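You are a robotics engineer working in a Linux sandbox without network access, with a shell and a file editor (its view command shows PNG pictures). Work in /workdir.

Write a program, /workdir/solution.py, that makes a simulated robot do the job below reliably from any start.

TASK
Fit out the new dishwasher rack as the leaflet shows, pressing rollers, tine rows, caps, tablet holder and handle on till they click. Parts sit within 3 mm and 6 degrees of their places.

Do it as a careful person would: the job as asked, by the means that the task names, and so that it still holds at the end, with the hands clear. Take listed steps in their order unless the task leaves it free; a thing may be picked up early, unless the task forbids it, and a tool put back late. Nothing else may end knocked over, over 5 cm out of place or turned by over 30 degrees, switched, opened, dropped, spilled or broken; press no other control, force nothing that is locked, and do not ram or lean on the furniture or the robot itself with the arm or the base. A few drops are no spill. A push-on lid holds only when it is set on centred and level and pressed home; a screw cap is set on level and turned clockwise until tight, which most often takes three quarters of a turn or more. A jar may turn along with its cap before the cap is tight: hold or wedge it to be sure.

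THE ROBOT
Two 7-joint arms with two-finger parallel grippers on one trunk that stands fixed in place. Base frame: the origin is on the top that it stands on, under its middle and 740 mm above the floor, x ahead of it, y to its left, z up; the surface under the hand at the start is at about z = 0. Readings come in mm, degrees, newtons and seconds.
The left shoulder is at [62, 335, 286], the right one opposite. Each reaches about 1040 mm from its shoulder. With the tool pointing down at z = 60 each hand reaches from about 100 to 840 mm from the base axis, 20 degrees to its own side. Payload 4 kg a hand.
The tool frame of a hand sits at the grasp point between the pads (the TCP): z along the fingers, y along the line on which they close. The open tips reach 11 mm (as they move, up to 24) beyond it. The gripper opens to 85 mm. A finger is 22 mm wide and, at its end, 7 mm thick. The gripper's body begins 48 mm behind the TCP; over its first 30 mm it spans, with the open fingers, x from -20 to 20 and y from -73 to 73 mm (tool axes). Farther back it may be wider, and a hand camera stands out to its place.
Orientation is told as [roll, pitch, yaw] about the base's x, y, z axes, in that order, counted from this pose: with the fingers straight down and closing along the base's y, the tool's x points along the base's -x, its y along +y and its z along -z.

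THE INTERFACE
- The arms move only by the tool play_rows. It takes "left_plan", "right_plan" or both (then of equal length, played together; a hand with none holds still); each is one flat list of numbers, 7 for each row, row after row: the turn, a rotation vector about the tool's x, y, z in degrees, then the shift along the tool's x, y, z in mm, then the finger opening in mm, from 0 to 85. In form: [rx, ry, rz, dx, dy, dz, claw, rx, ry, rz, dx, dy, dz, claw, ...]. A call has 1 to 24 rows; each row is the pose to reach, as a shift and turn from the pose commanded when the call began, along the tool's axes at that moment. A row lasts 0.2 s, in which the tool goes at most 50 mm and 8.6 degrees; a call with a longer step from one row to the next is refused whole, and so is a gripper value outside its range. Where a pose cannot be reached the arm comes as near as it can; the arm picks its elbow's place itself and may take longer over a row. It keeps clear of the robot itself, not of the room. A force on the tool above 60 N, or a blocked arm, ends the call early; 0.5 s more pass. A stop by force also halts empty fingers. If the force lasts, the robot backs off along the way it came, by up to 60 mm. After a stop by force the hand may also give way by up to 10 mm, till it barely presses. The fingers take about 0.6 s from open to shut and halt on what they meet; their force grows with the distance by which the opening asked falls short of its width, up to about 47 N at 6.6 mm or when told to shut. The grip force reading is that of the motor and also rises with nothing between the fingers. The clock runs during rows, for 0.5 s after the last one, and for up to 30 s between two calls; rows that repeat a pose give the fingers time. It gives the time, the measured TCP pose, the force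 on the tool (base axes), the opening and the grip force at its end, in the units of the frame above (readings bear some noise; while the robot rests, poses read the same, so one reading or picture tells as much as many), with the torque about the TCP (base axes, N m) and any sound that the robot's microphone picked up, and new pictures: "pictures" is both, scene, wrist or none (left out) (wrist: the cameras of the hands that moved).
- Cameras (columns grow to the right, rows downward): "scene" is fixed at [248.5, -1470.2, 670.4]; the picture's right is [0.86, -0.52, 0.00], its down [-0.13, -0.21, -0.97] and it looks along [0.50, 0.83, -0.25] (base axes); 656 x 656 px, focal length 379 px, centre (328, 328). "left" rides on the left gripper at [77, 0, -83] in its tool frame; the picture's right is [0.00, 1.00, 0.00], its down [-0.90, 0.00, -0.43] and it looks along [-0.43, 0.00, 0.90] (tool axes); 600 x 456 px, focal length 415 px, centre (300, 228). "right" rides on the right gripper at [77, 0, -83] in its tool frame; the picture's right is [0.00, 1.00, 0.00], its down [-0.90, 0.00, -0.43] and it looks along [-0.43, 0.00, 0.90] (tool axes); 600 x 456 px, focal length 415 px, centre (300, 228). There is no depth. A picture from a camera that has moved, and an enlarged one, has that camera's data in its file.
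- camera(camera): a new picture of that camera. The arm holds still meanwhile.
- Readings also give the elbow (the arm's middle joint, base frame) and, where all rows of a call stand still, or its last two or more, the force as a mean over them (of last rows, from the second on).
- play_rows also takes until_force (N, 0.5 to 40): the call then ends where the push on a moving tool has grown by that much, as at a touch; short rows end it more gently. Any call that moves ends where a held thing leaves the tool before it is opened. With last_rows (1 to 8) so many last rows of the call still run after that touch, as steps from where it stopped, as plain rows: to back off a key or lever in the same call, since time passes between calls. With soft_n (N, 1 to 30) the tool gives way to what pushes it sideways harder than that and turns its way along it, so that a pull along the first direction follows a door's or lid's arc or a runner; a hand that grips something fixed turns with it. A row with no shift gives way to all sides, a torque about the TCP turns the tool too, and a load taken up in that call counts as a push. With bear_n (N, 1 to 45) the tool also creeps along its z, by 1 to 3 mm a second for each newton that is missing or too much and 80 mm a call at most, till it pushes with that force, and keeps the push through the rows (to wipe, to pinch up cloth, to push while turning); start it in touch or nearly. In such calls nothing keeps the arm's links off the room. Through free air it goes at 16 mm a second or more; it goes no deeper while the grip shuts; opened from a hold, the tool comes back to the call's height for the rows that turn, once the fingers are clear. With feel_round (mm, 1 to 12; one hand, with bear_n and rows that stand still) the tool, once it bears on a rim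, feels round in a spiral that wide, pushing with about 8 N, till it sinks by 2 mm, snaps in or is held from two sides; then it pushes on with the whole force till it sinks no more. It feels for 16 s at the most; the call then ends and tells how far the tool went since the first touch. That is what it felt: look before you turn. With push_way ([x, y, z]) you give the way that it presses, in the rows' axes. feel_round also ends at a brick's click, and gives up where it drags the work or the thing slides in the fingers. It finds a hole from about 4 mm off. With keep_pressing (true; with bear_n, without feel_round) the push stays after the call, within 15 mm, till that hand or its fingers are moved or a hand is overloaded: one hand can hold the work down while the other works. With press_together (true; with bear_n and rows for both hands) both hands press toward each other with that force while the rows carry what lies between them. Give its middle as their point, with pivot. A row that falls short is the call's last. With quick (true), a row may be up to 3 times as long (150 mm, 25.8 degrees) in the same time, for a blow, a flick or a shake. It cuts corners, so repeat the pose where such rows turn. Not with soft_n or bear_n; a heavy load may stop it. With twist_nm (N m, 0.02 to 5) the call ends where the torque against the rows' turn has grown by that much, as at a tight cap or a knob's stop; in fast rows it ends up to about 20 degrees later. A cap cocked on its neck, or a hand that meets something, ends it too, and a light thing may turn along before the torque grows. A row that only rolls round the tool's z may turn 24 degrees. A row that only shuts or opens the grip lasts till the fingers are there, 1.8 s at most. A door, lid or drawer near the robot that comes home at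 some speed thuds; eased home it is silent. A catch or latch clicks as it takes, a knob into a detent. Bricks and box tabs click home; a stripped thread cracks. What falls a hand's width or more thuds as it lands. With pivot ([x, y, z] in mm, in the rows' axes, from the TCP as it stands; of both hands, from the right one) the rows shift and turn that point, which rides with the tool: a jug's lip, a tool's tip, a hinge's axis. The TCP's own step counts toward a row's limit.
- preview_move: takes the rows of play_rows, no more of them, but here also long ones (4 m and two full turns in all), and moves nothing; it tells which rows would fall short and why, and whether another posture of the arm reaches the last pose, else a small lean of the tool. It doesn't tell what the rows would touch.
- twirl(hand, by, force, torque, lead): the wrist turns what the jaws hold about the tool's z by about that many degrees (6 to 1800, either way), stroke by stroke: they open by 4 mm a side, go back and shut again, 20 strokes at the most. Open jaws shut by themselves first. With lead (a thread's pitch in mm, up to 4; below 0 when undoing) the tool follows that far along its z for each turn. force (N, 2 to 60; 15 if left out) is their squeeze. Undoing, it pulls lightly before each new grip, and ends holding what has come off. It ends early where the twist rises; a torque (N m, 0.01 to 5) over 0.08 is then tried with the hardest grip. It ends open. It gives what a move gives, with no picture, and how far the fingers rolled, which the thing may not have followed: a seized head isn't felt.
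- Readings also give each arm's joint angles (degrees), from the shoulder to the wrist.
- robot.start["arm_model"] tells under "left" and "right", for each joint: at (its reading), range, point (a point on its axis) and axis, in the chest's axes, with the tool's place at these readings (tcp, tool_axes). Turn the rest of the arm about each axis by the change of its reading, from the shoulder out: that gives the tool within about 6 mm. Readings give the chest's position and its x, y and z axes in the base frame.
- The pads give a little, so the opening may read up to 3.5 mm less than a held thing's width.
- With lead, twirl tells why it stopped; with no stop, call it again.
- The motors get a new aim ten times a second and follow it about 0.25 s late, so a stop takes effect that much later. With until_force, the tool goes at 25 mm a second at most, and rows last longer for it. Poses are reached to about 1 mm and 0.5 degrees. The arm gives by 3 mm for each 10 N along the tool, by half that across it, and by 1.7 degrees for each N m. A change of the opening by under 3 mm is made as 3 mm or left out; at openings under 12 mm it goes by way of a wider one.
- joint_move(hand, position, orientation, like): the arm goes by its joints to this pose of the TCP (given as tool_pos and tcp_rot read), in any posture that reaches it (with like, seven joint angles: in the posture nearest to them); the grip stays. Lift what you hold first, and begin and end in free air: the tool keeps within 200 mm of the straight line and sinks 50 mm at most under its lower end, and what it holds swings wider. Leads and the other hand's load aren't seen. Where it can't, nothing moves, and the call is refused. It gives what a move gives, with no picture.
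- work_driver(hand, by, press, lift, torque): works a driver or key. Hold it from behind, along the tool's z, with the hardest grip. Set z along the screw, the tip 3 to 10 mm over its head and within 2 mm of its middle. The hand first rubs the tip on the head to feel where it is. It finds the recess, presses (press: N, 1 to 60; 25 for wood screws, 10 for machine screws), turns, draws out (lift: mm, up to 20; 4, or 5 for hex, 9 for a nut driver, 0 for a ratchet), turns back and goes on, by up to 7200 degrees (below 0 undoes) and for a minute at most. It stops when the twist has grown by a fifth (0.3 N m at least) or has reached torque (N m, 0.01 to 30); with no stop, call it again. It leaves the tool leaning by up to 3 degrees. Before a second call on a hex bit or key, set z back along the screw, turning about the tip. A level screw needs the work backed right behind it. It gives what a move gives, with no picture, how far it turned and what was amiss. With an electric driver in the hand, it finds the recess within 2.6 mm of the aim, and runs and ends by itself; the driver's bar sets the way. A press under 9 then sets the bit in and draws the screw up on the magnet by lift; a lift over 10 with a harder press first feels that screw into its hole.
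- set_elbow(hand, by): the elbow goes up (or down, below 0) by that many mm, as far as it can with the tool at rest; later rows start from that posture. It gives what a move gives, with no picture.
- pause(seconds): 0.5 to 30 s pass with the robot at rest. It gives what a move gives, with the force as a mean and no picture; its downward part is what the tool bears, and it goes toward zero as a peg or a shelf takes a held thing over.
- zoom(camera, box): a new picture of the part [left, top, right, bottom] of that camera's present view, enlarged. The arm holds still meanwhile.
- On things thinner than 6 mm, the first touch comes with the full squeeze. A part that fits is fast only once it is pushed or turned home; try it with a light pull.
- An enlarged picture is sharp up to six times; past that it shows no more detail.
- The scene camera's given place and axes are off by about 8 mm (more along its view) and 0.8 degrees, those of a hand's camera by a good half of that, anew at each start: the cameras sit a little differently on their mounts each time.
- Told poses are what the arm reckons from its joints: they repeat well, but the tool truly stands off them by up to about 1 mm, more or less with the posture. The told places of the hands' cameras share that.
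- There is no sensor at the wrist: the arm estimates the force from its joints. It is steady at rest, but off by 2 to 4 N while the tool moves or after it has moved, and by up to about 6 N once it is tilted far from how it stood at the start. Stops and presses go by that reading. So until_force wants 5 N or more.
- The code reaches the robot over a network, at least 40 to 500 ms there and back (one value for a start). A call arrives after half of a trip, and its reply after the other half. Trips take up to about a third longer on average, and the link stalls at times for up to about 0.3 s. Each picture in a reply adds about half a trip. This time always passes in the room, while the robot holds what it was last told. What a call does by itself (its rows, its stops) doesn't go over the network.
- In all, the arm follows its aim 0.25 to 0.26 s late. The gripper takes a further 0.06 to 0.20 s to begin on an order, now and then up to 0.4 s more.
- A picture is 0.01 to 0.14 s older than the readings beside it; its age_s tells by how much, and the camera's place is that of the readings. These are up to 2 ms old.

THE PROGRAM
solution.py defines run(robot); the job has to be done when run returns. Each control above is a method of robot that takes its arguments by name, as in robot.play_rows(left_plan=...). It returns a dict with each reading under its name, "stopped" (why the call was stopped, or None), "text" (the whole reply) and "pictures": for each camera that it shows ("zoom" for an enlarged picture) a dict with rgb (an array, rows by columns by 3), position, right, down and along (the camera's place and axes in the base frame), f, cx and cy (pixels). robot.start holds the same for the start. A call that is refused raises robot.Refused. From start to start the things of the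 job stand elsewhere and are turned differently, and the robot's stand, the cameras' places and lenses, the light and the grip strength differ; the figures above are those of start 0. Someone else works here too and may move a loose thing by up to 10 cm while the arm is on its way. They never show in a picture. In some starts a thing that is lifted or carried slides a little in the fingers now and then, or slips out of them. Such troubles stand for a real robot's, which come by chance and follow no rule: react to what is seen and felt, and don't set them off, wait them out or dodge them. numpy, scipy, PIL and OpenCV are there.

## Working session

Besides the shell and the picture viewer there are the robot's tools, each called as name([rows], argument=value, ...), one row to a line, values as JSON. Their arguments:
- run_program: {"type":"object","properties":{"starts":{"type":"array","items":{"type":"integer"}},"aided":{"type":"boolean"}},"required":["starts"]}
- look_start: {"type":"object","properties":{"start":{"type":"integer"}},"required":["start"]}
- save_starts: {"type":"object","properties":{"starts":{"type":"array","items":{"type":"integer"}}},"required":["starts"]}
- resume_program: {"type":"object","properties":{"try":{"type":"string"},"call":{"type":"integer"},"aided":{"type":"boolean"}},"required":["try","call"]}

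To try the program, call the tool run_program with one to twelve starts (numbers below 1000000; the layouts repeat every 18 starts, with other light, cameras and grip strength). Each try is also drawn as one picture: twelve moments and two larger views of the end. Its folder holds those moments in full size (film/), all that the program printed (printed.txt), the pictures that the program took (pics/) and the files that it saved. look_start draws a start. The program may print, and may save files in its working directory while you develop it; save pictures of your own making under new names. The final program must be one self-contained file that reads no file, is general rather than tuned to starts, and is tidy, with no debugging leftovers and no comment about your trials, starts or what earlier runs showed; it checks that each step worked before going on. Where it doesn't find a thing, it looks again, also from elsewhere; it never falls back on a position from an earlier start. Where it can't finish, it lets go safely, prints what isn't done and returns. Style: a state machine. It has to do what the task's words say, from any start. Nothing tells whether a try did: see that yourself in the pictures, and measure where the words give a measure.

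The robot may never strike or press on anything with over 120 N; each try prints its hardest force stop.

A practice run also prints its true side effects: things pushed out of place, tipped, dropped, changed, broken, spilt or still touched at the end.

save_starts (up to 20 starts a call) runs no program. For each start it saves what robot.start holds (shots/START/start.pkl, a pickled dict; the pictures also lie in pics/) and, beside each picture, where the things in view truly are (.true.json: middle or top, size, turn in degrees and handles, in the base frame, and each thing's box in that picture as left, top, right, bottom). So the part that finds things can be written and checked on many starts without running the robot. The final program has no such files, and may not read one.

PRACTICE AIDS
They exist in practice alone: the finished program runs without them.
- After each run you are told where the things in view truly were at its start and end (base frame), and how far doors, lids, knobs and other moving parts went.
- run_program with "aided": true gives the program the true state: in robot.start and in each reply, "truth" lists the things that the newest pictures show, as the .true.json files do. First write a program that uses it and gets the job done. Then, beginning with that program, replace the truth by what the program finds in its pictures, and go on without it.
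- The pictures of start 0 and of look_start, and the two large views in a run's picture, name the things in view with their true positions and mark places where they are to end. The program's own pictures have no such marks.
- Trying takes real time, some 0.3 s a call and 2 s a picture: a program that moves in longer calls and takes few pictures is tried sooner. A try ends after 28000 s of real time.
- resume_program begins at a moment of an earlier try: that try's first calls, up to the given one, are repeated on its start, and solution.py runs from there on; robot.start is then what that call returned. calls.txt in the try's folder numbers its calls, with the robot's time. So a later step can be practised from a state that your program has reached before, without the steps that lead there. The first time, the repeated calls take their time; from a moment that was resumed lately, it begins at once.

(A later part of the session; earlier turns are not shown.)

run_program(starts=[135,136,137,138,139,140,141,142,143,144,145,146], aided=true)

```text
start 135: the program ran to its end; ended at 2581 s after 1155 calls; force stops 0; side effects: none; picture: runs/052_start135/film.png
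truly, at the start (base frame, mm): wire rack frame middle [452.0, 397.0, 44.0], turned 38.0 degrees; cutlery holder middle [663.0, 529.0, 35.0], turned 45.0 degrees; cutlery divider middle [722.0, 589.0, 45.0], turned 45.0 degrees; tine row middle [371.0, -10.0, 30.0], turned 45.0 degrees; tine row middle [334.0, 26.0, 30.0], turned 45.0 degrees; tine row middle [298.0, 63.0, 30.0], turned 45.0 degrees; tine row middle [261.0, 100.0, 30.0], turned 45.0 degrees; rack handle middle [198.0, 127.0, 15.0], turned 45.0 degrees; roller clip middle [764.0, 410.0, 21.0], turned 45.0 degrees; roller clip middle [802.0, 449.0, 21.0], turned 45.0 degrees; roller clip middle [841.0, 488.0, 21.0], turned 45.0 degrees; roller clip middle [908.0, 501.0, 13.0], turned 108.0 degrees; prong cap middle [450.0, 143.0, 7.0], turned 122.0 degrees; prong cap middle [277.0, 176.0, 11.0], turned 78.0 degrees; prong cap middle [378.0, 145.0, 14.0], turned 45.0 degrees; prong cap middle [397.0, 109.0, 11.0], turned -62.0 degrees
truly, at the end (base frame, mm): wire rack frame middle [451.0, 396.0, 44.0], turned 38.0 degrees; cutlery holder middle [501.0, 483.0, 41.0], turned 38.0 degrees; cutlery divider middle [501.0, 484.0, 55.0], turned 39.0 degrees; tine row middle [374.0, 421.0, 36.0], turned -142.0 degrees; tine row middle [401.0, 387.0, 36.0], turned -142.0 degrees; tine row middle [428.0, 352.0, 36.0], turned -142.0 degrees; tine row middle [456.0, 318.0, 36.0], turned 38.0 degrees; rack handle middle [515.0, 315.0, 63.0], turned 38.0 degrees; roller clip middle [290.0, 355.0, 19.0], turned -142.0 degrees; roller clip middle [610.0, 440.0, 19.0], turned 38.0 degrees; roller clip middle [528.0, 543.0, 19.0], turned 39.0 degrees; prong cap middle [423.0, 509.0, 87.0], turned 85.0 degrees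; prong cap middle [370.0, 466.0, 87.0], turned -36.0 degrees; prong cap middle [290.0, 403.0, 87.0], turned 68.0 degrees; prong cap middle [396.0, 488.0, 87.0], turned -37.0 degrees; prong cap middle [343.0, 445.0, 87.0], turned 8.0 degrees
fitted a roller clip
fitted a roller clip
fitted a roller clip
fitted a roller clip
fitted a tine row
fitted a tine row
fitted a tine row
fitted a tine row
fitted a prong cap
fitted a prong cap
fitted a prong cap
fitted a prong cap
fitted a prong cap
fitted a prong cap
fitted a tablet holder
fitted a cutlery holder
fitted a cutlery divider
fitted a handle
the rack is fitted out

start 136: the program ran to its end; ended at 2366 s after 1334 calls; force stops 0; side effects: none; picture: runs/052_start136/film.png
truly, at the start (base frame, mm): wire rack frame middle [501.0, 337.0, 44.0], turned 49.0 degrees; cutlery holder middle [657.0, 528.0, 35.0], turned 46.0 degrees; cutlery divider middle [715.0, 588.0, 45.0], turned 46.0 degrees; tine row middle [371.0, -11.0, 30.0], turned 45.0 degrees; tine row middle [334.0, 26.0, 30.0], turned 45.0 degrees; tine row middle [298.0, 63.0, 30.0], turned 45.0 degrees; tine row middle [261.0, 100.0, 30.0], turned 45.0 degrees; rack handle middle [198.0, 127.0, 15.0], turned 45.0 degrees; roller clip middle [759.0, 411.0, 21.0], turned 46.0 degrees; roller clip middle [798.0, 451.0, 21.0], turned 46.0 degrees; roller clip middle [836.0, 490.0, 21.0], turned 46.0 degrees; roller clip middle [921.0, 595.0, 9.0], turned -102.0 degrees; prong cap middle [374.0, 141.0, 11.0], turned -139.0 degrees; prong cap middle [302.0, 196.0, 11.0], turned -101.0 degrees; prong cap middle [342.0, 154.0, 11.0], turned -31.0 degrees; prong cap middle [319.0, 240.0, 11.0], turned -154.0 degrees
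truly, at the end (base frame, mm): wire rack frame middle [463.0, 399.0, 44.0], turned 49.0 degrees; cutlery holder middle [494.0, 494.0, 41.0], turned 49.0 degrees; cutlery divider middle [494.0, 495.0, 55.0], turned 50.0 degrees; tine row middle [382.0, 410.0, 36.0], turned -131.0 degrees; tine row middle [415.0, 381.0, 36.0], turned 49.0 degrees; tine row middle [449.0, 352.0, 36.0], turned 49.0 degrees; tine row middle [482.0, 324.0, 36.0], turned 49.0 degrees; rack handle middle [541.0, 332.0, 63.0], turned 49.0 degrees; roller clip middle [412.0, 243.0, 19.0], turned 49.0 degrees; roller clip middle [312.0, 329.0, 19.0], turned -131.0 degrees; roller clip middle [610.0, 473.0, 19.0], turned 49.0 degrees; roller clip middle [510.0, 559.0, 19.0], turned 49.0 degrees; prong cap middle [413.0, 505.0, 88.0], turned 110.0 degrees; prong cap middle [369.0, 453.0, 87.0], turned -27.0 degrees; prong cap middle [391.0, 479.0, 87.0], turned -56.0 degrees; tablet holder middle [568.0, 430.0, 24.0], turned 21.0 degrees
roller clip: the rack or the leaflet was not made out
roller clip: the rack or the leaflet was not made out
fitted a roller clip
fitted a roller clip
fitted a roller clip
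roller clip: the fingers met something
fitted a roller clip
fitted a tine row
fitted a tine row
fitted a tine row
fitted a tine row
fitted a prong cap
fitted a prong cap
fitted a prong cap
fitted a prong cap
fitted a prong cap
fitted a prong cap
fitted a tablet holder
fitted a cutlery holder
fitted a cutlery divider
fitted a handle
the rack is fitted out

start 137: the program ran to its end; ended at 2832 s after 1414 calls; force stops 0; side effects: none; picture: runs/052_start137/film.png
truly, at the start (base frame, mm): wire rack frame middle [535.0, 329.0, 44.0], turned 142.0 degrees; cutlery holder middle [645.0, 532.0, 35.0], turned 40.0 degrees; cutlery divider middle [710.0, 585.0, 45.0], turned 40.0 degrees; tine row middle [371.0, -11.0, 30.0], turned 45.0 degrees; tine row middle [334.0, 26.0, 30.0], turned 45.0 degrees; tine row middle [298.0, 63.0, 30.0], turned 45.0 degrees; tine row middle [261.0, 100.0, 30.0], turned 45.0 degrees; rack handle middle [324.0, 297.0, 9.0], turned -25.0 degrees; roller clip middle [734.0, 404.0, 21.0], turned 40.0 degrees; roller clip middle [776.0, 439.0, 21.0], turned 40.0 degrees; roller clip middle [819.0, 474.0, 21.0], turned 40.0 degrees; roller clip middle [989.0, 564.0, 9.0], turned -176.0 degrees; prong cap middle [421.0, 131.0, 11.0], turned -81.0 degrees; prong cap middle [414.0, 110.0, 14.0], turned 45.0 degrees; prong cap middle [268.0, 235.0, 11.0], turned -91.0 degrees; prong cap middle [490.0, 71.0, 11.0], turned 142.0 degrees
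truly, at the end (base frame, mm): wire rack frame middle [537.0, 327.0, 44.0], turned 143.0 degrees; cutlery holder middle [442.0, 353.0, 41.0], turned 143.0 degrees; cutlery divider middle [442.0, 352.0, 55.0], turned 142.0 degrees; tine row middle [532.0, 246.0, 36.0], turned -37.0 degrees; tine row middle [558.0, 281.0, 36.0], turned 143.0 degrees; tine row middle [585.0, 316.0, 36.0], turned 143.0 degrees; tine row middle [612.0, 351.0, 36.0], turned 143.0 degrees; rack handle middle [600.0, 409.0, 63.0], turned 143.0 degrees; roller clip middle [697.0, 286.0, 19.0], turned 142.0 degrees; roller clip middle [617.0, 181.0, 19.0], turned 143.0 degrees; roller clip middle [455.0, 470.0, 19.0], turned -39.0 degrees; roller clip middle [375.0, 365.0, 19.0], turned 142.0 degrees; prong cap middle [516.0, 210.0, 87.0], turned 83.0 degrees; prong cap middle [570.0, 169.0, 87.0], turned -156.0 degrees; prong cap middle [543.0, 189.0, 87.0], turned 84.0 degrees; prong cap middle [435.0, 272.0, 87.0], turned 104.0 degrees
fitted a roller clip
fitted a roller clip
fitted a roller clip
fitted a roller clip
fitted a tine row
fitted a tine row
fitted a tine row
fitted a tine row
prong cap: the fingers did not close on it
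prong cap: it is not where it was seen
fitted a prong cap
fitted a prong cap
fitted a prong cap
fitted a prong cap
fitted a prong cap
fitted a prong cap
fitted a tablet holder
fitted a cutlery holder
fitted a cutlery divider
fitted a handle
the rack is fitted out

start 138: the program ran to its end; ended at 2633 s after 1466 calls; force stops 0; side effects: none; picture: runs/052_start138/film.png
truly, at the start (base frame, mm): wire rack frame middle [530.0, 338.0, 44.0], turned 115.0 degrees; cutlery holder middle [663.0, 529.0, 35.0], turned 45.0 degrees; cutlery divider middle [722.0, 589.0, 45.0], turned 45.0 degrees; tine row middle [391.0, -19.0, 30.0], turned 47.0 degrees; tine row middle [353.0, 17.0, 30.0], turned 47.0 degrees; tine row middle [119.0, 173.0, 9.0], turned 40.0 degrees; tine row middle [319.0, 59.0, 12.0], turned -144.0 degrees; rack handle middle [245.0, 114.0, 13.0], turned 42.0 degrees; roller clip middle [764.0, 410.0, 21.0], turned 45.0 degrees; roller clip middle [802.0, 449.0, 21.0], turned 45.0 degrees; roller clip middle [841.0, 488.0, 21.0], turned 45.0 degrees; roller clip middle [901.0, 558.0, 21.0], turned 120.0 degrees; prong cap middle [483.0, 93.0, 11.0], turned -50.0 degrees; prong cap middle [415.0, 132.0, 11.0], turned 108.0 degrees; prong cap middle [373.0, 134.0, 11.0], turned 0.0 degrees; prong cap middle [366.0, 192.0, 11.0], turned -19.0 degrees
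truly, at the end (base frame, mm): wire rack frame middle [529.0, 340.0, 44.0], turned 115.0 degrees; cutlery holder middle [456.0, 406.0, 41.0], turned -65.0 degrees; cutlery divider middle [456.0, 406.0, 55.0], turned 116.0 degrees; tine row middle [566.0, 308.0, 36.0], turned 115.0 degrees; tine row middle [606.0, 327.0, 36.0], turned 115.0 degrees; tine row middle [527.0, 289.0, 36.0], turned 115.0 degrees; tine row middle [487.0, 270.0, 36.0], turned -65.0 degrees; rack handle middle [622.0, 384.0, 63.0], turned 115.0 degrees; roller clip middle [652.0, 230.0, 19.0], turned 115.0 degrees; roller clip middle [533.0, 174.0, 19.0], turned 116.0 degrees; roller clip middle [522.0, 505.0, 19.0], turned -65.0 degrees; roller clip middle [403.0, 448.0, 19.0], turned -64.0 degrees; prong cap middle [413.0, 338.0, 87.0], turned 114.0 degrees; prong cap middle [427.0, 307.0, 87.0], turned 116.0 degrees; prong cap middle [485.0, 184.0, 87.0], turned -94.0 degrees; prong cap middle [442.0, 277.0, 87.0], turned -124.0 degrees
fitted a roller clip
fitted a roller clip
fitted a roller clip
fitted a roller clip
fitted a tine row
fitted a tine row
fitted a tine row
fitted a tine row
fitted a prong cap
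fitted a prong cap
fitted a prong cap
fitted a prong cap
fitted a prong cap
fitted a prong cap
fitted a tablet holder
fitted a cutlery holder
fitted a cutlery divider
fitted a handle
the rack is fitted out

start 139: the program ran to its end; ended at 2711 s after 1410 calls; force stops 0; side effects: none; picture: runs/052_start139/film.png
truly, at the start (base frame, mm): wire rack frame middle [503.0, 353.0, 44.0], turned 45.0 degrees; cutlery holder middle [652.0, 539.0, 35.0], turned 45.0 degrees; cutlery divider middle [712.0, 598.0, 45.0], turned 45.0 degrees; tine row middle [371.0, -11.0, 30.0], turned 45.0 degrees; tine row middle [334.0, 26.0, 30.0], turned 45.0 degrees; tine row middle [298.0, 63.0, 30.0], turned 45.0 degrees; tine row middle [265.0, 117.0, 12.0], turned 39.0 degrees; rack handle middle [129.0, 220.0, 9.0], turned -154.0 degrees; roller clip middle [752.0, 420.0, 21.0], turned 45.0 degrees; roller clip middle [791.0, 458.0, 21.0], turned 45.0 degrees; roller clip middle [831.0, 497.0, 21.0], turned 45.0 degrees; roller clip middle [767.0, 707.0, 21.0], turned -11.0 degrees; prong cap middle [473.0, 71.0, 11.0], turned 74.0 degrees; prong cap middle [283.0, 247.0, 11.0], turned 78.0 degrees; prong cap middle [474.0, 24.0, 7.0], turned -135.0 degrees; prong cap middle [437.0, 99.0, 11.0], turned -49.0 degrees
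truly, at the end (base frame, mm): wire rack frame middle [502.0, 354.0, 44.0], turned 46.0 degrees; cutlery holder middle [539.0, 447.0, 41.0], turned 46.0 degrees; cutlery divider middle [540.0, 447.0, 55.0], turned 46.0 degrees; tine row middle [453.0, 339.0, 36.0], turned 46.0 degrees; tine row middle [485.0, 308.0, 36.0], turned 46.0 degrees; tine row middle [517.0, 278.0, 36.0], turned 46.0 degrees; tine row middle [422.0, 369.0, 36.0], turned 46.0 degrees; rack handle middle [576.0, 283.0, 63.0], turned 46.0 degrees; roller clip middle [442.0, 200.0, 19.0], turned 46.0 degrees; roller clip middle [347.0, 292.0, 19.0], turned 46.0 degrees; roller clip middle [653.0, 419.0, 19.0], turned 46.0 degrees; roller clip middle [558.0, 511.0, 19.0], turned -133.0 degrees; prong cap middle [435.0, 438.0, 87.0], turned -29.0 degrees; prong cap middle [459.0, 462.0, 87.0], turned 90.0 degrees; prong cap middle [411.0, 413.0, 87.0], turned -29.0 degrees; tablet holder middle [609.0, 379.0, 24.0], turned -166.0 degrees
roller clip: it did not go on its seat
fitted a roller clip
fitted a roller clip
fitted a roller clip
fitted a roller clip
fitted a tine row
fitted a tine row
fitted a tine row
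fitted a tine row
fitted a prong cap
fitted a prong cap
fitted a prong cap
fitted a prong cap
fitted a prong cap
fitted a prong cap
tablet holder: it has moved
tablet holder: it has moved
tablet holder: it has moved
tablet holder: it has moved
fitted a tablet holder
fitted a cutlery holder
fitted a cutlery divider
fitted a handle
the rack is fitted out

start 140: the program ran to its end; ended at 2420 s after 1275 calls; force stops 0; side effects: none; picture: runs/052_start140/film.png
truly, at the start (base frame, mm): wire rack frame middle [469.0, 400.0, 44.0], turned 45.0 degrees; cutlery holder middle [663.0, 529.0, 35.0], turned 45.0 degrees; cutlery divider middle [722.0, 589.0, 45.0], turned 45.0 degrees; tine row middle [363.0, -4.0, 30.0], turned 46.0 degrees; tine row middle [325.0, 33.0, 30.0], turned 46.0 degrees; tine row middle [288.0, 69.0, 30.0], turned 46.0 degrees; tine row middle [228.0, 103.0, 12.0], turned -119.0 degrees; rack handle middle [187.0, 132.0, 15.0], turned 46.0 degrees; roller clip middle [764.0, 410.0, 21.0], turned 45.0 degrees; roller clip middle [802.0, 449.0, 21.0], turned 45.0 degrees; roller clip middle [841.0, 488.0, 21.0], turned 45.0 degrees; roller clip middle [755.0, 708.0, 21.0], turned -11.0 degrees; prong cap middle [475.0, 85.0, 11.0], turned -66.0 degrees; prong cap middle [445.0, 51.0, 11.0], turned -118.0 degrees; prong cap middle [367.0, 152.0, 14.0], turned 46.0 degrees; prong cap middle [435.0, 90.0, 11.0], turned -58.0 degrees
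truly, at the end (base frame, mm): wire rack frame middle [431.0, 410.0, 44.0], turned 45.0 degrees; cutlery holder middle [469.0, 502.0, 41.0], turned 45.0 degrees; cutlery divider middle [469.0, 502.0, 55.0], turned -136.0 degrees; tine row middle [382.0, 395.0, 36.0], turned -135.0 degrees; tine row middle [413.0, 364.0, 36.0], turned 45.0 degrees; tine row middle [445.0, 333.0, 36.0], turned 45.0 degrees; tine row middle [351.0, 426.0, 36.0], turned -135.0 degrees; roller clip middle [369.0, 257.0, 19.0], turned 45.0 degrees; roller clip middle [276.0, 350.0, 19.0], turned -135.0 degrees; roller clip middle [490.0, 566.0, 19.0], turned -134.0 degrees; roller clip middle [584.0, 473.0, 19.0], turned -135.0 degrees; prong cap middle [390.0, 519.0, 87.0], turned -15.0 degrees; prong cap middle [366.0, 495.0, 87.0], turned 15.0 degrees; prong cap middle [342.0, 471.0, 87.0], turned -30.0 degrees; tablet holder middle [538.0, 433.0, 24.0], turned -163.0 degrees; leaflet middle [273.0, 564.0, 133.0], turned 48.0 degrees
roller clip: the rack or the leaflet was not made out
fitted a roller clip
fitted a roller clip
roller clip: it slid in the fingers
fitted a roller clip
fitted a roller clip
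fitted a tine row
fitted a tine row
fitted a tine row
fitted a tine row
fitted a prong cap
fitted a prong cap
fitted a prong cap
fitted a prong cap
fitted a prong cap
fitted a prong cap
fitted a tablet holder
fitted a cutlery holder
fitted a cutlery divider
fitted a handle
the rack is fitted out

start 141: the program ran to its end; ended at 2528 s after 1326 calls; force stops 0; side effects: none; picture: runs/052_start141/film.png
truly, at the start (base frame, mm): wire rack frame middle [465.0, 382.0, 44.0], turned 52.0 degrees; cutlery holder middle [663.0, 529.0, 35.0], turned 45.0 degrees; cutlery divider middle [723.0, 588.0, 45.0], turned 45.0 degrees; tine row middle [371.0, -11.0, 30.0], turned 45.0 degrees; tine row middle [334.0, 26.0, 30.0], turned 45.0 degrees; tine row middle [298.0, 63.0, 30.0], turned 45.0 degrees; tine row middle [261.0, 100.0, 30.0], turned 45.0 degrees; rack handle middle [118.0, 202.0, 9.0], turned 150.0 degrees; roller clip middle [764.0, 410.0, 21.0], turned 45.0 degrees; roller clip middle [803.0, 449.0, 21.0], turned 45.0 degrees; roller clip middle [841.0, 488.0, 21.0], turned 45.0 degrees; roller clip middle [842.0, 686.0, 9.0], turned -144.0 degrees; prong cap middle [373.0, 185.0, 11.0], turned -136.0 degrees; prong cap middle [422.0, 12.0, 11.0], turned -172.0 degrees; prong cap middle [351.0, 159.0, 11.0], turned -42.0 degrees; prong cap middle [409.0, 123.0, 11.0], turned -151.0 degrees
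truly, at the end (base frame, mm): wire rack frame middle [465.0, 381.0, 44.0], turned 52.0 degrees; cutlery holder middle [493.0, 477.0, 41.0], turned 52.0 degrees; cutlery divider middle [493.0, 477.0, 55.0], turned 52.0 degrees; tine row middle [383.0, 388.0, 36.0], turned -128.0 degrees; tine row middle [418.0, 361.0, 36.0], turned 52.0 degrees; tine row middle [452.0, 334.0, 36.0], turned 52.0 degrees; tine row middle [487.0, 306.0, 36.0], turned 52.0 degrees; rack handle middle [545.0, 317.0, 63.0], turned -128.0 degrees; roller clip middle [420.0, 223.0, 19.0], turned -129.0 degrees; roller clip middle [317.0, 305.0, 19.0], turned 52.0 degrees; roller clip middle [609.0, 461.0, 19.0], turned -129.0 degrees; roller clip middle [506.0, 543.0, 19.0], turned 52.0 degrees; prong cap middle [348.0, 405.0, 87.0], turned 20.0 degrees; prong cap middle [411.0, 485.0, 87.0], turned -23.0 degrees; prong cap middle [306.0, 352.0, 87.0], turned -98.0 degrees; prong cap middle [327.0, 378.0, 87.0], turned 79.0 degrees
roller clip: it has moved
roller clip: it is not where it was seen
fitted a roller clip
fitted a roller clip
fitted a roller clip
fitted a roller clip
fitted a tine row
fitted a tine row
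fitted a tine row
fitted a tine row
fitted a prong cap
fitted a prong cap
fitted a prong cap
fitted a prong cap
fitted a prong cap
fitted a prong cap
fitted a tablet holder
fitted a cutlery holder
fitted a cutlery divider
fitted a handle
the rack is fitted out

start 142: the program ran to its end; ended at 2544 s after 1336 calls; force stops 0; side effects: none; picture: runs/052_start142/film.png
truly, at the start (base frame, mm): wire rack frame middle [494.0, 360.0, 44.0], turned -134.0 degrees; cutlery holder middle [663.0, 529.0, 35.0], turned 45.0 degrees; cutlery divider middle [722.0, 589.0, 45.0], turned 45.0 degrees; tine row middle [371.0, -10.0, 30.0], turned 45.0 degrees; tine row middle [334.0, 26.0, 30.0], turned 45.0 degrees; tine row middle [298.0, 63.0, 30.0], turned 45.0 degrees; tine row middle [261.0, 100.0, 30.0], turned 45.0 degrees; rack handle middle [146.0, 204.0, 9.0], turned 12.0 degrees; roller clip middle [764.0, 410.0, 21.0], turned 45.0 degrees; roller clip middle [802.0, 449.0, 21.0], turned 45.0 degrees; roller clip middle [841.0, 488.0, 21.0], turned 45.0 degrees; roller clip middle [827.0, 690.0, 9.0], turned -146.0 degrees; prong cap middle [427.0, 83.0, 11.0], turned 108.0 degrees; prong cap middle [324.0, 230.0, 11.0], turned -101.0 degrees; prong cap middle [298.0, 187.0, 11.0], turned 118.0 degrees; prong cap middle [385.0, 208.0, 7.0], turned 128.0 degrees
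truly, at the end (base frame, mm): wire rack frame middle [461.0, 404.0, 44.0], turned -134.0 degrees; cutlery holder middle [425.0, 313.0, 41.0], turned -134.0 degrees; cutlery divider middle [426.0, 312.0, 55.0], turned -134.0 degrees; tine row middle [542.0, 390.0, 36.0], turned 46.0 degrees; tine row middle [510.0, 420.0, 36.0], turned -134.0 degrees; tine row middle [478.0, 450.0, 36.0], turned -134.0 degrees; tine row middle [446.0, 481.0, 36.0], turned -134.0 degrees; rack handle middle [387.0, 475.0, 63.0], turned -133.0 degrees; roller clip middle [520.0, 558.0, 19.0], turned -134.0 degrees; roller clip middle [616.0, 467.0, 19.0], turned -133.0 degrees; roller clip middle [310.0, 338.0, 19.0], turned -134.0 degrees; roller clip middle [406.0, 247.0, 19.0], turned -134.0 degrees; prong cap middle [505.0, 296.0, 87.0], turned -149.0 degrees; prong cap middle [623.0, 419.0, 87.0], turned 164.0 degrees; prong cap middle [576.0, 370.0, 87.0], turned 164.0 degrees; prong cap middle [599.0, 395.0, 87.0], turned 152.0 degrees
roller clip: the rack was not where it had been
fitted a roller clip
fitted a roller clip
fitted a roller clip
fitted a roller clip
fitted a tine row
fitted a tine row
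fitted a tine row
fitted a tine row
fitted a prong cap
fitted a prong cap
fitted a prong cap
fitted a prong cap
fitted a prong cap
fitted a prong cap
fitted a tablet holder
fitted a cutlery holder
fitted a cutlery divider
fitted a handle
the rack is fitted out

start 143: the program ran to its end; ended at 2366 s after 1272 calls; force stops 0; side effects: none; picture: runs/052_start143/film.png
truly, at the start (base frame, mm): wire rack frame middle [512.0, 335.0, 44.0], turned 124.0 degrees; cutlery holder middle [630.0, 536.0, 35.0], turned 43.0 degrees; cutlery divider middle [692.0, 593.0, 45.0], turned 43.0 degrees; tine row middle [371.0, -11.0, 30.0], turned 45.0 degrees; tine row middle [334.0, 26.0, 30.0], turned 45.0 degrees; tine row middle [294.0, 46.0, 12.0], turned -136.0 degrees; tine row middle [261.0, 100.0, 30.0], turned 45.0 degrees; rack handle middle [198.0, 127.0, 15.0], turned 45.0 degrees; roller clip middle [727.0, 414.0, 21.0], turned 43.0 degrees; roller clip middle [767.0, 452.0, 21.0], turned 43.0 degrees; roller clip middle [807.0, 489.0, 21.0], turned 43.0 degrees; roller clip middle [766.0, 757.0, 9.0], turned 7.0 degrees; prong cap middle [338.0, 254.0, 7.0], turned 128.0 degrees; prong cap middle [327.0, 190.0, 11.0], turned -170.0 degrees; prong cap middle [291.0, 175.0, 11.0], turned 18.0 degrees; prong cap middle [421.0, 88.0, 11.0], turned 118.0 degrees
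truly, at the end (base frame, mm): wire rack frame middle [509.0, 336.0, 44.0], turned 124.0 degrees; cutlery holder middle [427.0, 391.0, 41.0], turned -56.0 degrees; cutlery divider middle [427.0, 390.0, 55.0], turned 124.0 degrees; tine row middle [514.0, 285.0, 36.0], turned 124.0 degrees; tine row middle [551.0, 309.0, 36.0], turned 124.0 degrees; tine row middle [477.0, 260.0, 36.0], turned -56.0 degrees; tine row middle [587.0, 334.0, 36.0], turned 124.0 degrees; rack handle middle [595.0, 393.0, 63.0], turned 124.0 degrees; roller clip middle [647.0, 245.0, 19.0], turned 123.0 degrees; roller clip middle [537.0, 171.0, 19.0], turned 124.0 degrees; roller clip middle [478.0, 498.0, 19.0], turned -56.0 degrees; roller clip middle [368.0, 424.0, 19.0], turned 124.0 degrees; prong cap middle [432.0, 260.0, 87.0], turned 123.0 degrees; prong cap middle [413.0, 288.0, 87.0], turned -2.0 degrees; prong cap middle [469.0, 204.0, 88.0], turned 78.0 degrees; prong cap middle [451.0, 232.0, 87.0], turned 63.0 degrees
roller clip: it slid in the fingers
fitted a roller clip
roller clip: it slid in the fingers
fitted a roller clip
fitted a roller clip
fitted a roller clip
fitted a tine row
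fitted a tine row
fitted a tine row
tine row: it slipped out
fitted a tine row
fitted a prong cap
fitted a prong cap
fitted a prong cap
fitted a prong cap
fitted a prong cap
fitted a prong cap
fitted a tablet holder
fitted a cutlery holder
fitted a cutlery divider
fitted a handle
the rack is fitted out

start 144: the program ran to its end; ended at 3083 s after 1498 calls; force stops 0; side effects: none; picture: runs/052_start144/film.png
truly, at the start (base frame, mm): wire rack frame middle [461.0, 394.0, 44.0], turned 46.0 degrees; cutlery holder middle [663.0, 529.0, 35.0], turned 45.0 degrees; cutlery divider middle [722.0, 589.0, 45.0], turned 45.0 degrees; tine row middle [371.0, -10.0, 30.0], turned 45.0 degrees; tine row middle [334.0, 26.0, 30.0], turned 45.0 degrees; tine row middle [298.0, 63.0, 30.0], turned 45.0 degrees; tine row middle [260.0, 126.0, 12.0], turned -124.0 degrees; rack handle middle [167.0, 130.0, 13.0], turned -143.0 degrees; roller clip middle [764.0, 410.0, 21.0], turned 45.0 degrees; roller clip middle [802.0, 449.0, 21.0], turned 45.0 degrees; roller clip middle [841.0, 488.0, 21.0], turned 45.0 degrees; roller clip middle [945.0, 568.0, 9.0], turned -127.0 degrees; prong cap middle [435.0, 118.0, 11.0], turned 173.0 degrees; prong cap middle [298.0, 260.0, 11.0], turned -29.0 degrees; prong cap middle [447.0, 68.0, 11.0], turned -172.0 degrees; prong cap middle [522.0, 96.0, 7.0], turned -4.0 degrees
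truly, at the end (base frame, mm): wire rack frame middle [461.0, 394.0, 44.0], turned 46.0 degrees; cutlery holder middle [499.0, 486.0, 41.0], turned 46.0 degrees; cutlery divider middle [500.0, 486.0, 55.0], turned 46.0 degrees; tine row middle [413.0, 378.0, 36.0], turned -134.0 degrees; tine row middle [444.0, 348.0, 36.0], turned 46.0 degrees; tine row middle [476.0, 317.0, 36.0], turned 46.0 degrees; tine row middle [381.0, 409.0, 36.0], turned -134.0 degrees; rack handle middle [535.0, 322.0, 63.0], turned 46.0 degrees; roller clip middle [307.0, 331.0, 19.0], turned -133.0 degrees; roller clip middle [613.0, 459.0, 19.0], turned -134.0 degrees; roller clip middle [518.0, 550.0, 19.0], turned 46.0 degrees; prong cap middle [371.0, 453.0, 87.0], turned -14.0 degrees; prong cap middle [395.0, 477.0, 87.0], turned -41.0 degrees; prong cap middle [418.0, 502.0, 87.0], turned -44.0 degrees; tablet holder middle [568.0, 418.0, 24.0], turned 34.0 degrees; leaflet middle [282.0, 568.0, 133.0], turned 45.0 degrees
fitted a roller clip
fitted a roller clip
roller clip: it slid in the fingers
fitted a roller clip
roller clip: the fingers met something
roller clip: it is not where it was seen
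roller clip: it slid in the fingers
fitted a roller clip
fitted a tine row
fitted a tine row
fitted a tine row
fitted a tine row
fitted a prong cap
fitted a prong cap
fitted a prong cap
fitted a prong cap
fitted a prong cap
fitted a prong cap
fitted a tablet holder
fitted a cutlery holder
fitted a cutlery divider
fitted a handle
the rack is fitted out

start 145: the program ran to its end; ended at 2925 s after 1423 calls; force stops 0; side effects: none; picture: runs/052_start145/film.png
truly, at the start (base frame, mm): wire rack frame middle [492.0, 372.0, 44.0], turned 46.0 degrees; cutlery holder middle [663.0, 529.0, 35.0], turned 45.0 degrees; cutlery divider middle [722.0, 589.0, 45.0], turned 45.0 degrees; tine row middle [371.0, -10.0, 30.0], turned 45.0 degrees; tine row middle [334.0, 26.0, 30.0], turned 45.0 degrees; tine row middle [298.0, 63.0, 30.0], turned 45.0 degrees; tine row middle [273.0, 97.0, 12.0], turned -142.0 degrees; rack handle middle [122.0, 189.0, 9.0], turned 59.0 degrees; roller clip middle [764.0, 410.0, 21.0], turned 45.0 degrees; roller clip middle [802.0, 449.0, 21.0], turned 45.0 degrees; roller clip middle [841.0, 488.0, 21.0], turned 45.0 degrees; roller clip middle [961.0, 540.0, 9.0], turned 46.0 degrees; prong cap middle [443.0, 117.0, 11.0], turned 162.0 degrees; prong cap middle [350.0, 241.0, 7.0], turned 29.0 degrees; prong cap middle [420.0, 84.0, 11.0], turned -109.0 degrees; prong cap middle [295.0, 258.0, 11.0], turned 127.0 degrees
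truly, at the end (base frame, mm): wire rack frame middle [492.0, 371.0, 44.0], turned 46.0 degrees; cutlery holder middle [530.0, 464.0, 41.0], turned 46.0 degrees; cutlery divider middle [530.0, 464.0, 55.0], turned -135.0 degrees; tine row middle [443.0, 356.0, 36.0], turned 46.0 degrees; tine row middle [475.0, 325.0, 36.0], turned 46.0 degrees; tine row middle [506.0, 295.0, 36.0], turned 46.0 degrees; tine row middle [412.0, 387.0, 36.0], turned -134.0 degrees; rack handle middle [566.0, 300.0, 63.0], turned -134.0 degrees; roller clip middle [432.0, 218.0, 19.0], turned 46.0 degrees; roller clip middle [337.0, 310.0, 19.0], turned -134.0 degrees; roller clip middle [644.0, 436.0, 19.0], turned -132.0 degrees; roller clip middle [549.0, 528.0, 19.0], turned 46.0 degrees; prong cap middle [331.0, 358.0, 87.0], turned -23.0 degrees; prong cap middle [449.0, 480.0, 87.0], turned -29.0 degrees; prong cap middle [378.0, 407.0, 87.0], turned -44.0 degrees; prong cap middle [426.0, 456.0, 87.0], turned 45.0 degrees
fitted a roller clip
fitted a roller clip
fitted a roller clip
fitted a roller clip
fitted a tine row
fitted a tine row
fitted a tine row
tine row: the fingers did not close on it
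tine row: it is not where it was seen
fitted a tine row
fitted a prong cap
fitted a prong cap
fitted a prong cap
fitted a prong cap
fitted a prong cap
fitted a prong cap
fitted a tablet holder
fitted a cutlery holder
fitted a cutlery divider
fitted a handle
the rack is fitted out

start 146: the program ran to its end; ended at 2542 s after 1348 calls; force stops 0; side effects: none; picture: runs/052_start146/film.png
truly, at the start (base frame, mm): wire rack frame middle [485.0, 359.0, 44.0], turned 44.0 degrees; cutlery holder middle [663.0, 529.0, 35.0], turned 45.0 degrees; cutlery divider middle [722.0, 589.0, 45.0], turned 45.0 degrees; tine row middle [364.0, -16.0, 30.0], turned 42.0 degrees; tine row middle [329.0, 23.0, 30.0], turned 42.0 degrees; tine row middle [295.0, 62.0, 30.0], turned 42.0 degrees; tine row middle [260.0, 100.0, 30.0], turned 42.0 degrees; rack handle middle [199.0, 131.0, 15.0], turned 42.0 degrees; roller clip middle [764.0, 410.0, 21.0], turned 45.0 degrees; roller clip middle [802.0, 449.0, 21.0], turned 45.0 degrees; roller clip middle [841.0, 488.0, 21.0], turned 45.0 degrees; roller clip middle [925.0, 597.0, 9.0], turned -96.0 degrees; prong cap middle [446.0, 64.0, 14.0], turned 42.0 degrees; prong cap middle [445.0, 106.0, 11.0], turned -60.0 degrees; prong cap middle [409.0, 147.0, 11.0], turned -63.0 degrees; prong cap middle [266.0, 215.0, 11.0], turned -128.0 degrees
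truly, at the end (base frame, mm): wire rack frame middle [484.0, 355.0, 44.0], turned 42.0 degrees; cutlery holder middle [527.0, 445.0, 41.0], turned 42.0 degrees; cutlery divider middle [528.0, 446.0, 55.0], turned 43.0 degrees; tine row middle [404.0, 375.0, 36.0], turned -138.0 degrees; tine row middle [434.0, 343.0, 36.0], turned 42.0 degrees; tine row middle [464.0, 310.0, 36.0], turned 42.0 degrees; tine row middle [493.0, 278.0, 36.0], turned 42.0 degrees; rack handle middle [553.0, 279.0, 63.0], turned 43.0 degrees; roller clip middle [414.0, 205.0, 19.0], turned 43.0 degrees; roller clip middle [325.0, 303.0, 19.0], turned -138.0 degrees; roller clip middle [639.0, 410.0, 19.0], turned -138.0 degrees; roller clip middle [550.0, 508.0, 19.0], turned 42.0 degrees; prong cap middle [447.0, 466.0, 87.0], turned 15.0 degrees; prong cap middle [422.0, 443.0, 87.0], turned -61.0 degrees; prong cap middle [397.0, 420.0, 87.0], turned -65.0 degrees; tablet holder middle [592.0, 373.0, 24.0], turned 132.0 degrees
fitted a roller clip
fitted a roller clip
fitted a roller clip
roller clip: it slipped out
fitted a roller clip
fitted a tine row
fitted a tine row
fitted a tine row
tine row: it slid in the fingers
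fitted a tine row
fitted a prong cap
fitted a prong cap
fitted a prong cap
fitted a prong cap
fitted a prong cap
fitted a prong cap
fitted a tablet holder
fitted a cutlery holder
cutlery divider: it did not go on its seat
cutlery divider: it did not go on its seat
fitted a cutlery divider
fitted a handle
the rack is fitted out
```

```bash
cd /workdir && cat build.sh && ls && wc -l src/* && ls runs | tail -15
```

```text
#!/bin/bash
cd /workdir
if [ "$1" = final ]; then cat src/*.py > solution.py; else cat src/*.py dev/debug.py > solution.py; [ -n "$1" ] && echo "$1" >> solution.py; fi
python3 -m py_compile solution.py && wc -l solution.py
__pycache__
build.sh
data
dev
pics
runs
shots
solution.py
src
start0
   267 src/10_geometry.py
   215 src/20_models.py
   326 src/30_vision.py
    82 src/35_finding.py
   156 src/38_kinds.py
   246 src/40_scene.py
   145 src/50_arm.py
   268 src/60_planning.py
   137 src/70_hand.py
   467 src/80_job.py
  2309 total
049_start135
050_start132
051_start132
052_start135
052_start136
052_start137
052_start138
052_start139
052_start140
052_start141
052_start142
052_start143
052_start144
052_start145
052_start146
```

```bash
cd /workdir && cat runs/052_start139/printed.txt | head -60; cat dev/lg.sh
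```

```text
roller clip: it did not go on its seat
fitted a roller clip
fitted a roller clip
fitted a roller clip
fitted a roller clip
fitted a tine row
fitted a tine row
fitted a tine row
fitted a tine row
fitted a prong cap
fitted a prong cap
fitted a prong cap
fitted a prong cap
fitted a prong cap
fitted a prong cap
tablet holder: it has moved
tablet holder: it has moved
tablet holder: it has moved
tablet holder: it has moved
fitted a tablet holder
fitted a cutlery holder
fitted a cutlery divider
fitted a handle
the rack is fitted out
#!/bin/bash
# usage: lg.sh run from to [all]
f=$(ls -d /workdir/runs/$1* | tail -1)/log.txt
awk -v a=$2 -v b=$3 '{ if (match($0,/#[0-9]+/)) n=substr($0,RSTART+1,RLENGTH-1)+0; if (n>=a && n<=b) print }' $f | { [ -z "$4" ] && grep -v "fit tried" || cat; } | sed "s/{'hand': 'left', 'pos[^}]*}//; s/{'left_mean force.*//; s/{'until_force': \([0-9]*\).0}/u\1/; s/{'stopped': .stopped in row \([0-9]*\) (left hand): the force on the tool changed by as much[^'\"]*/TOUCH row \1/; s/ \+/ /g" | sed "s/'hardest press.*//; s/'stops so far.*//; s/.s line, as far.*//" | cut -c1-190
```

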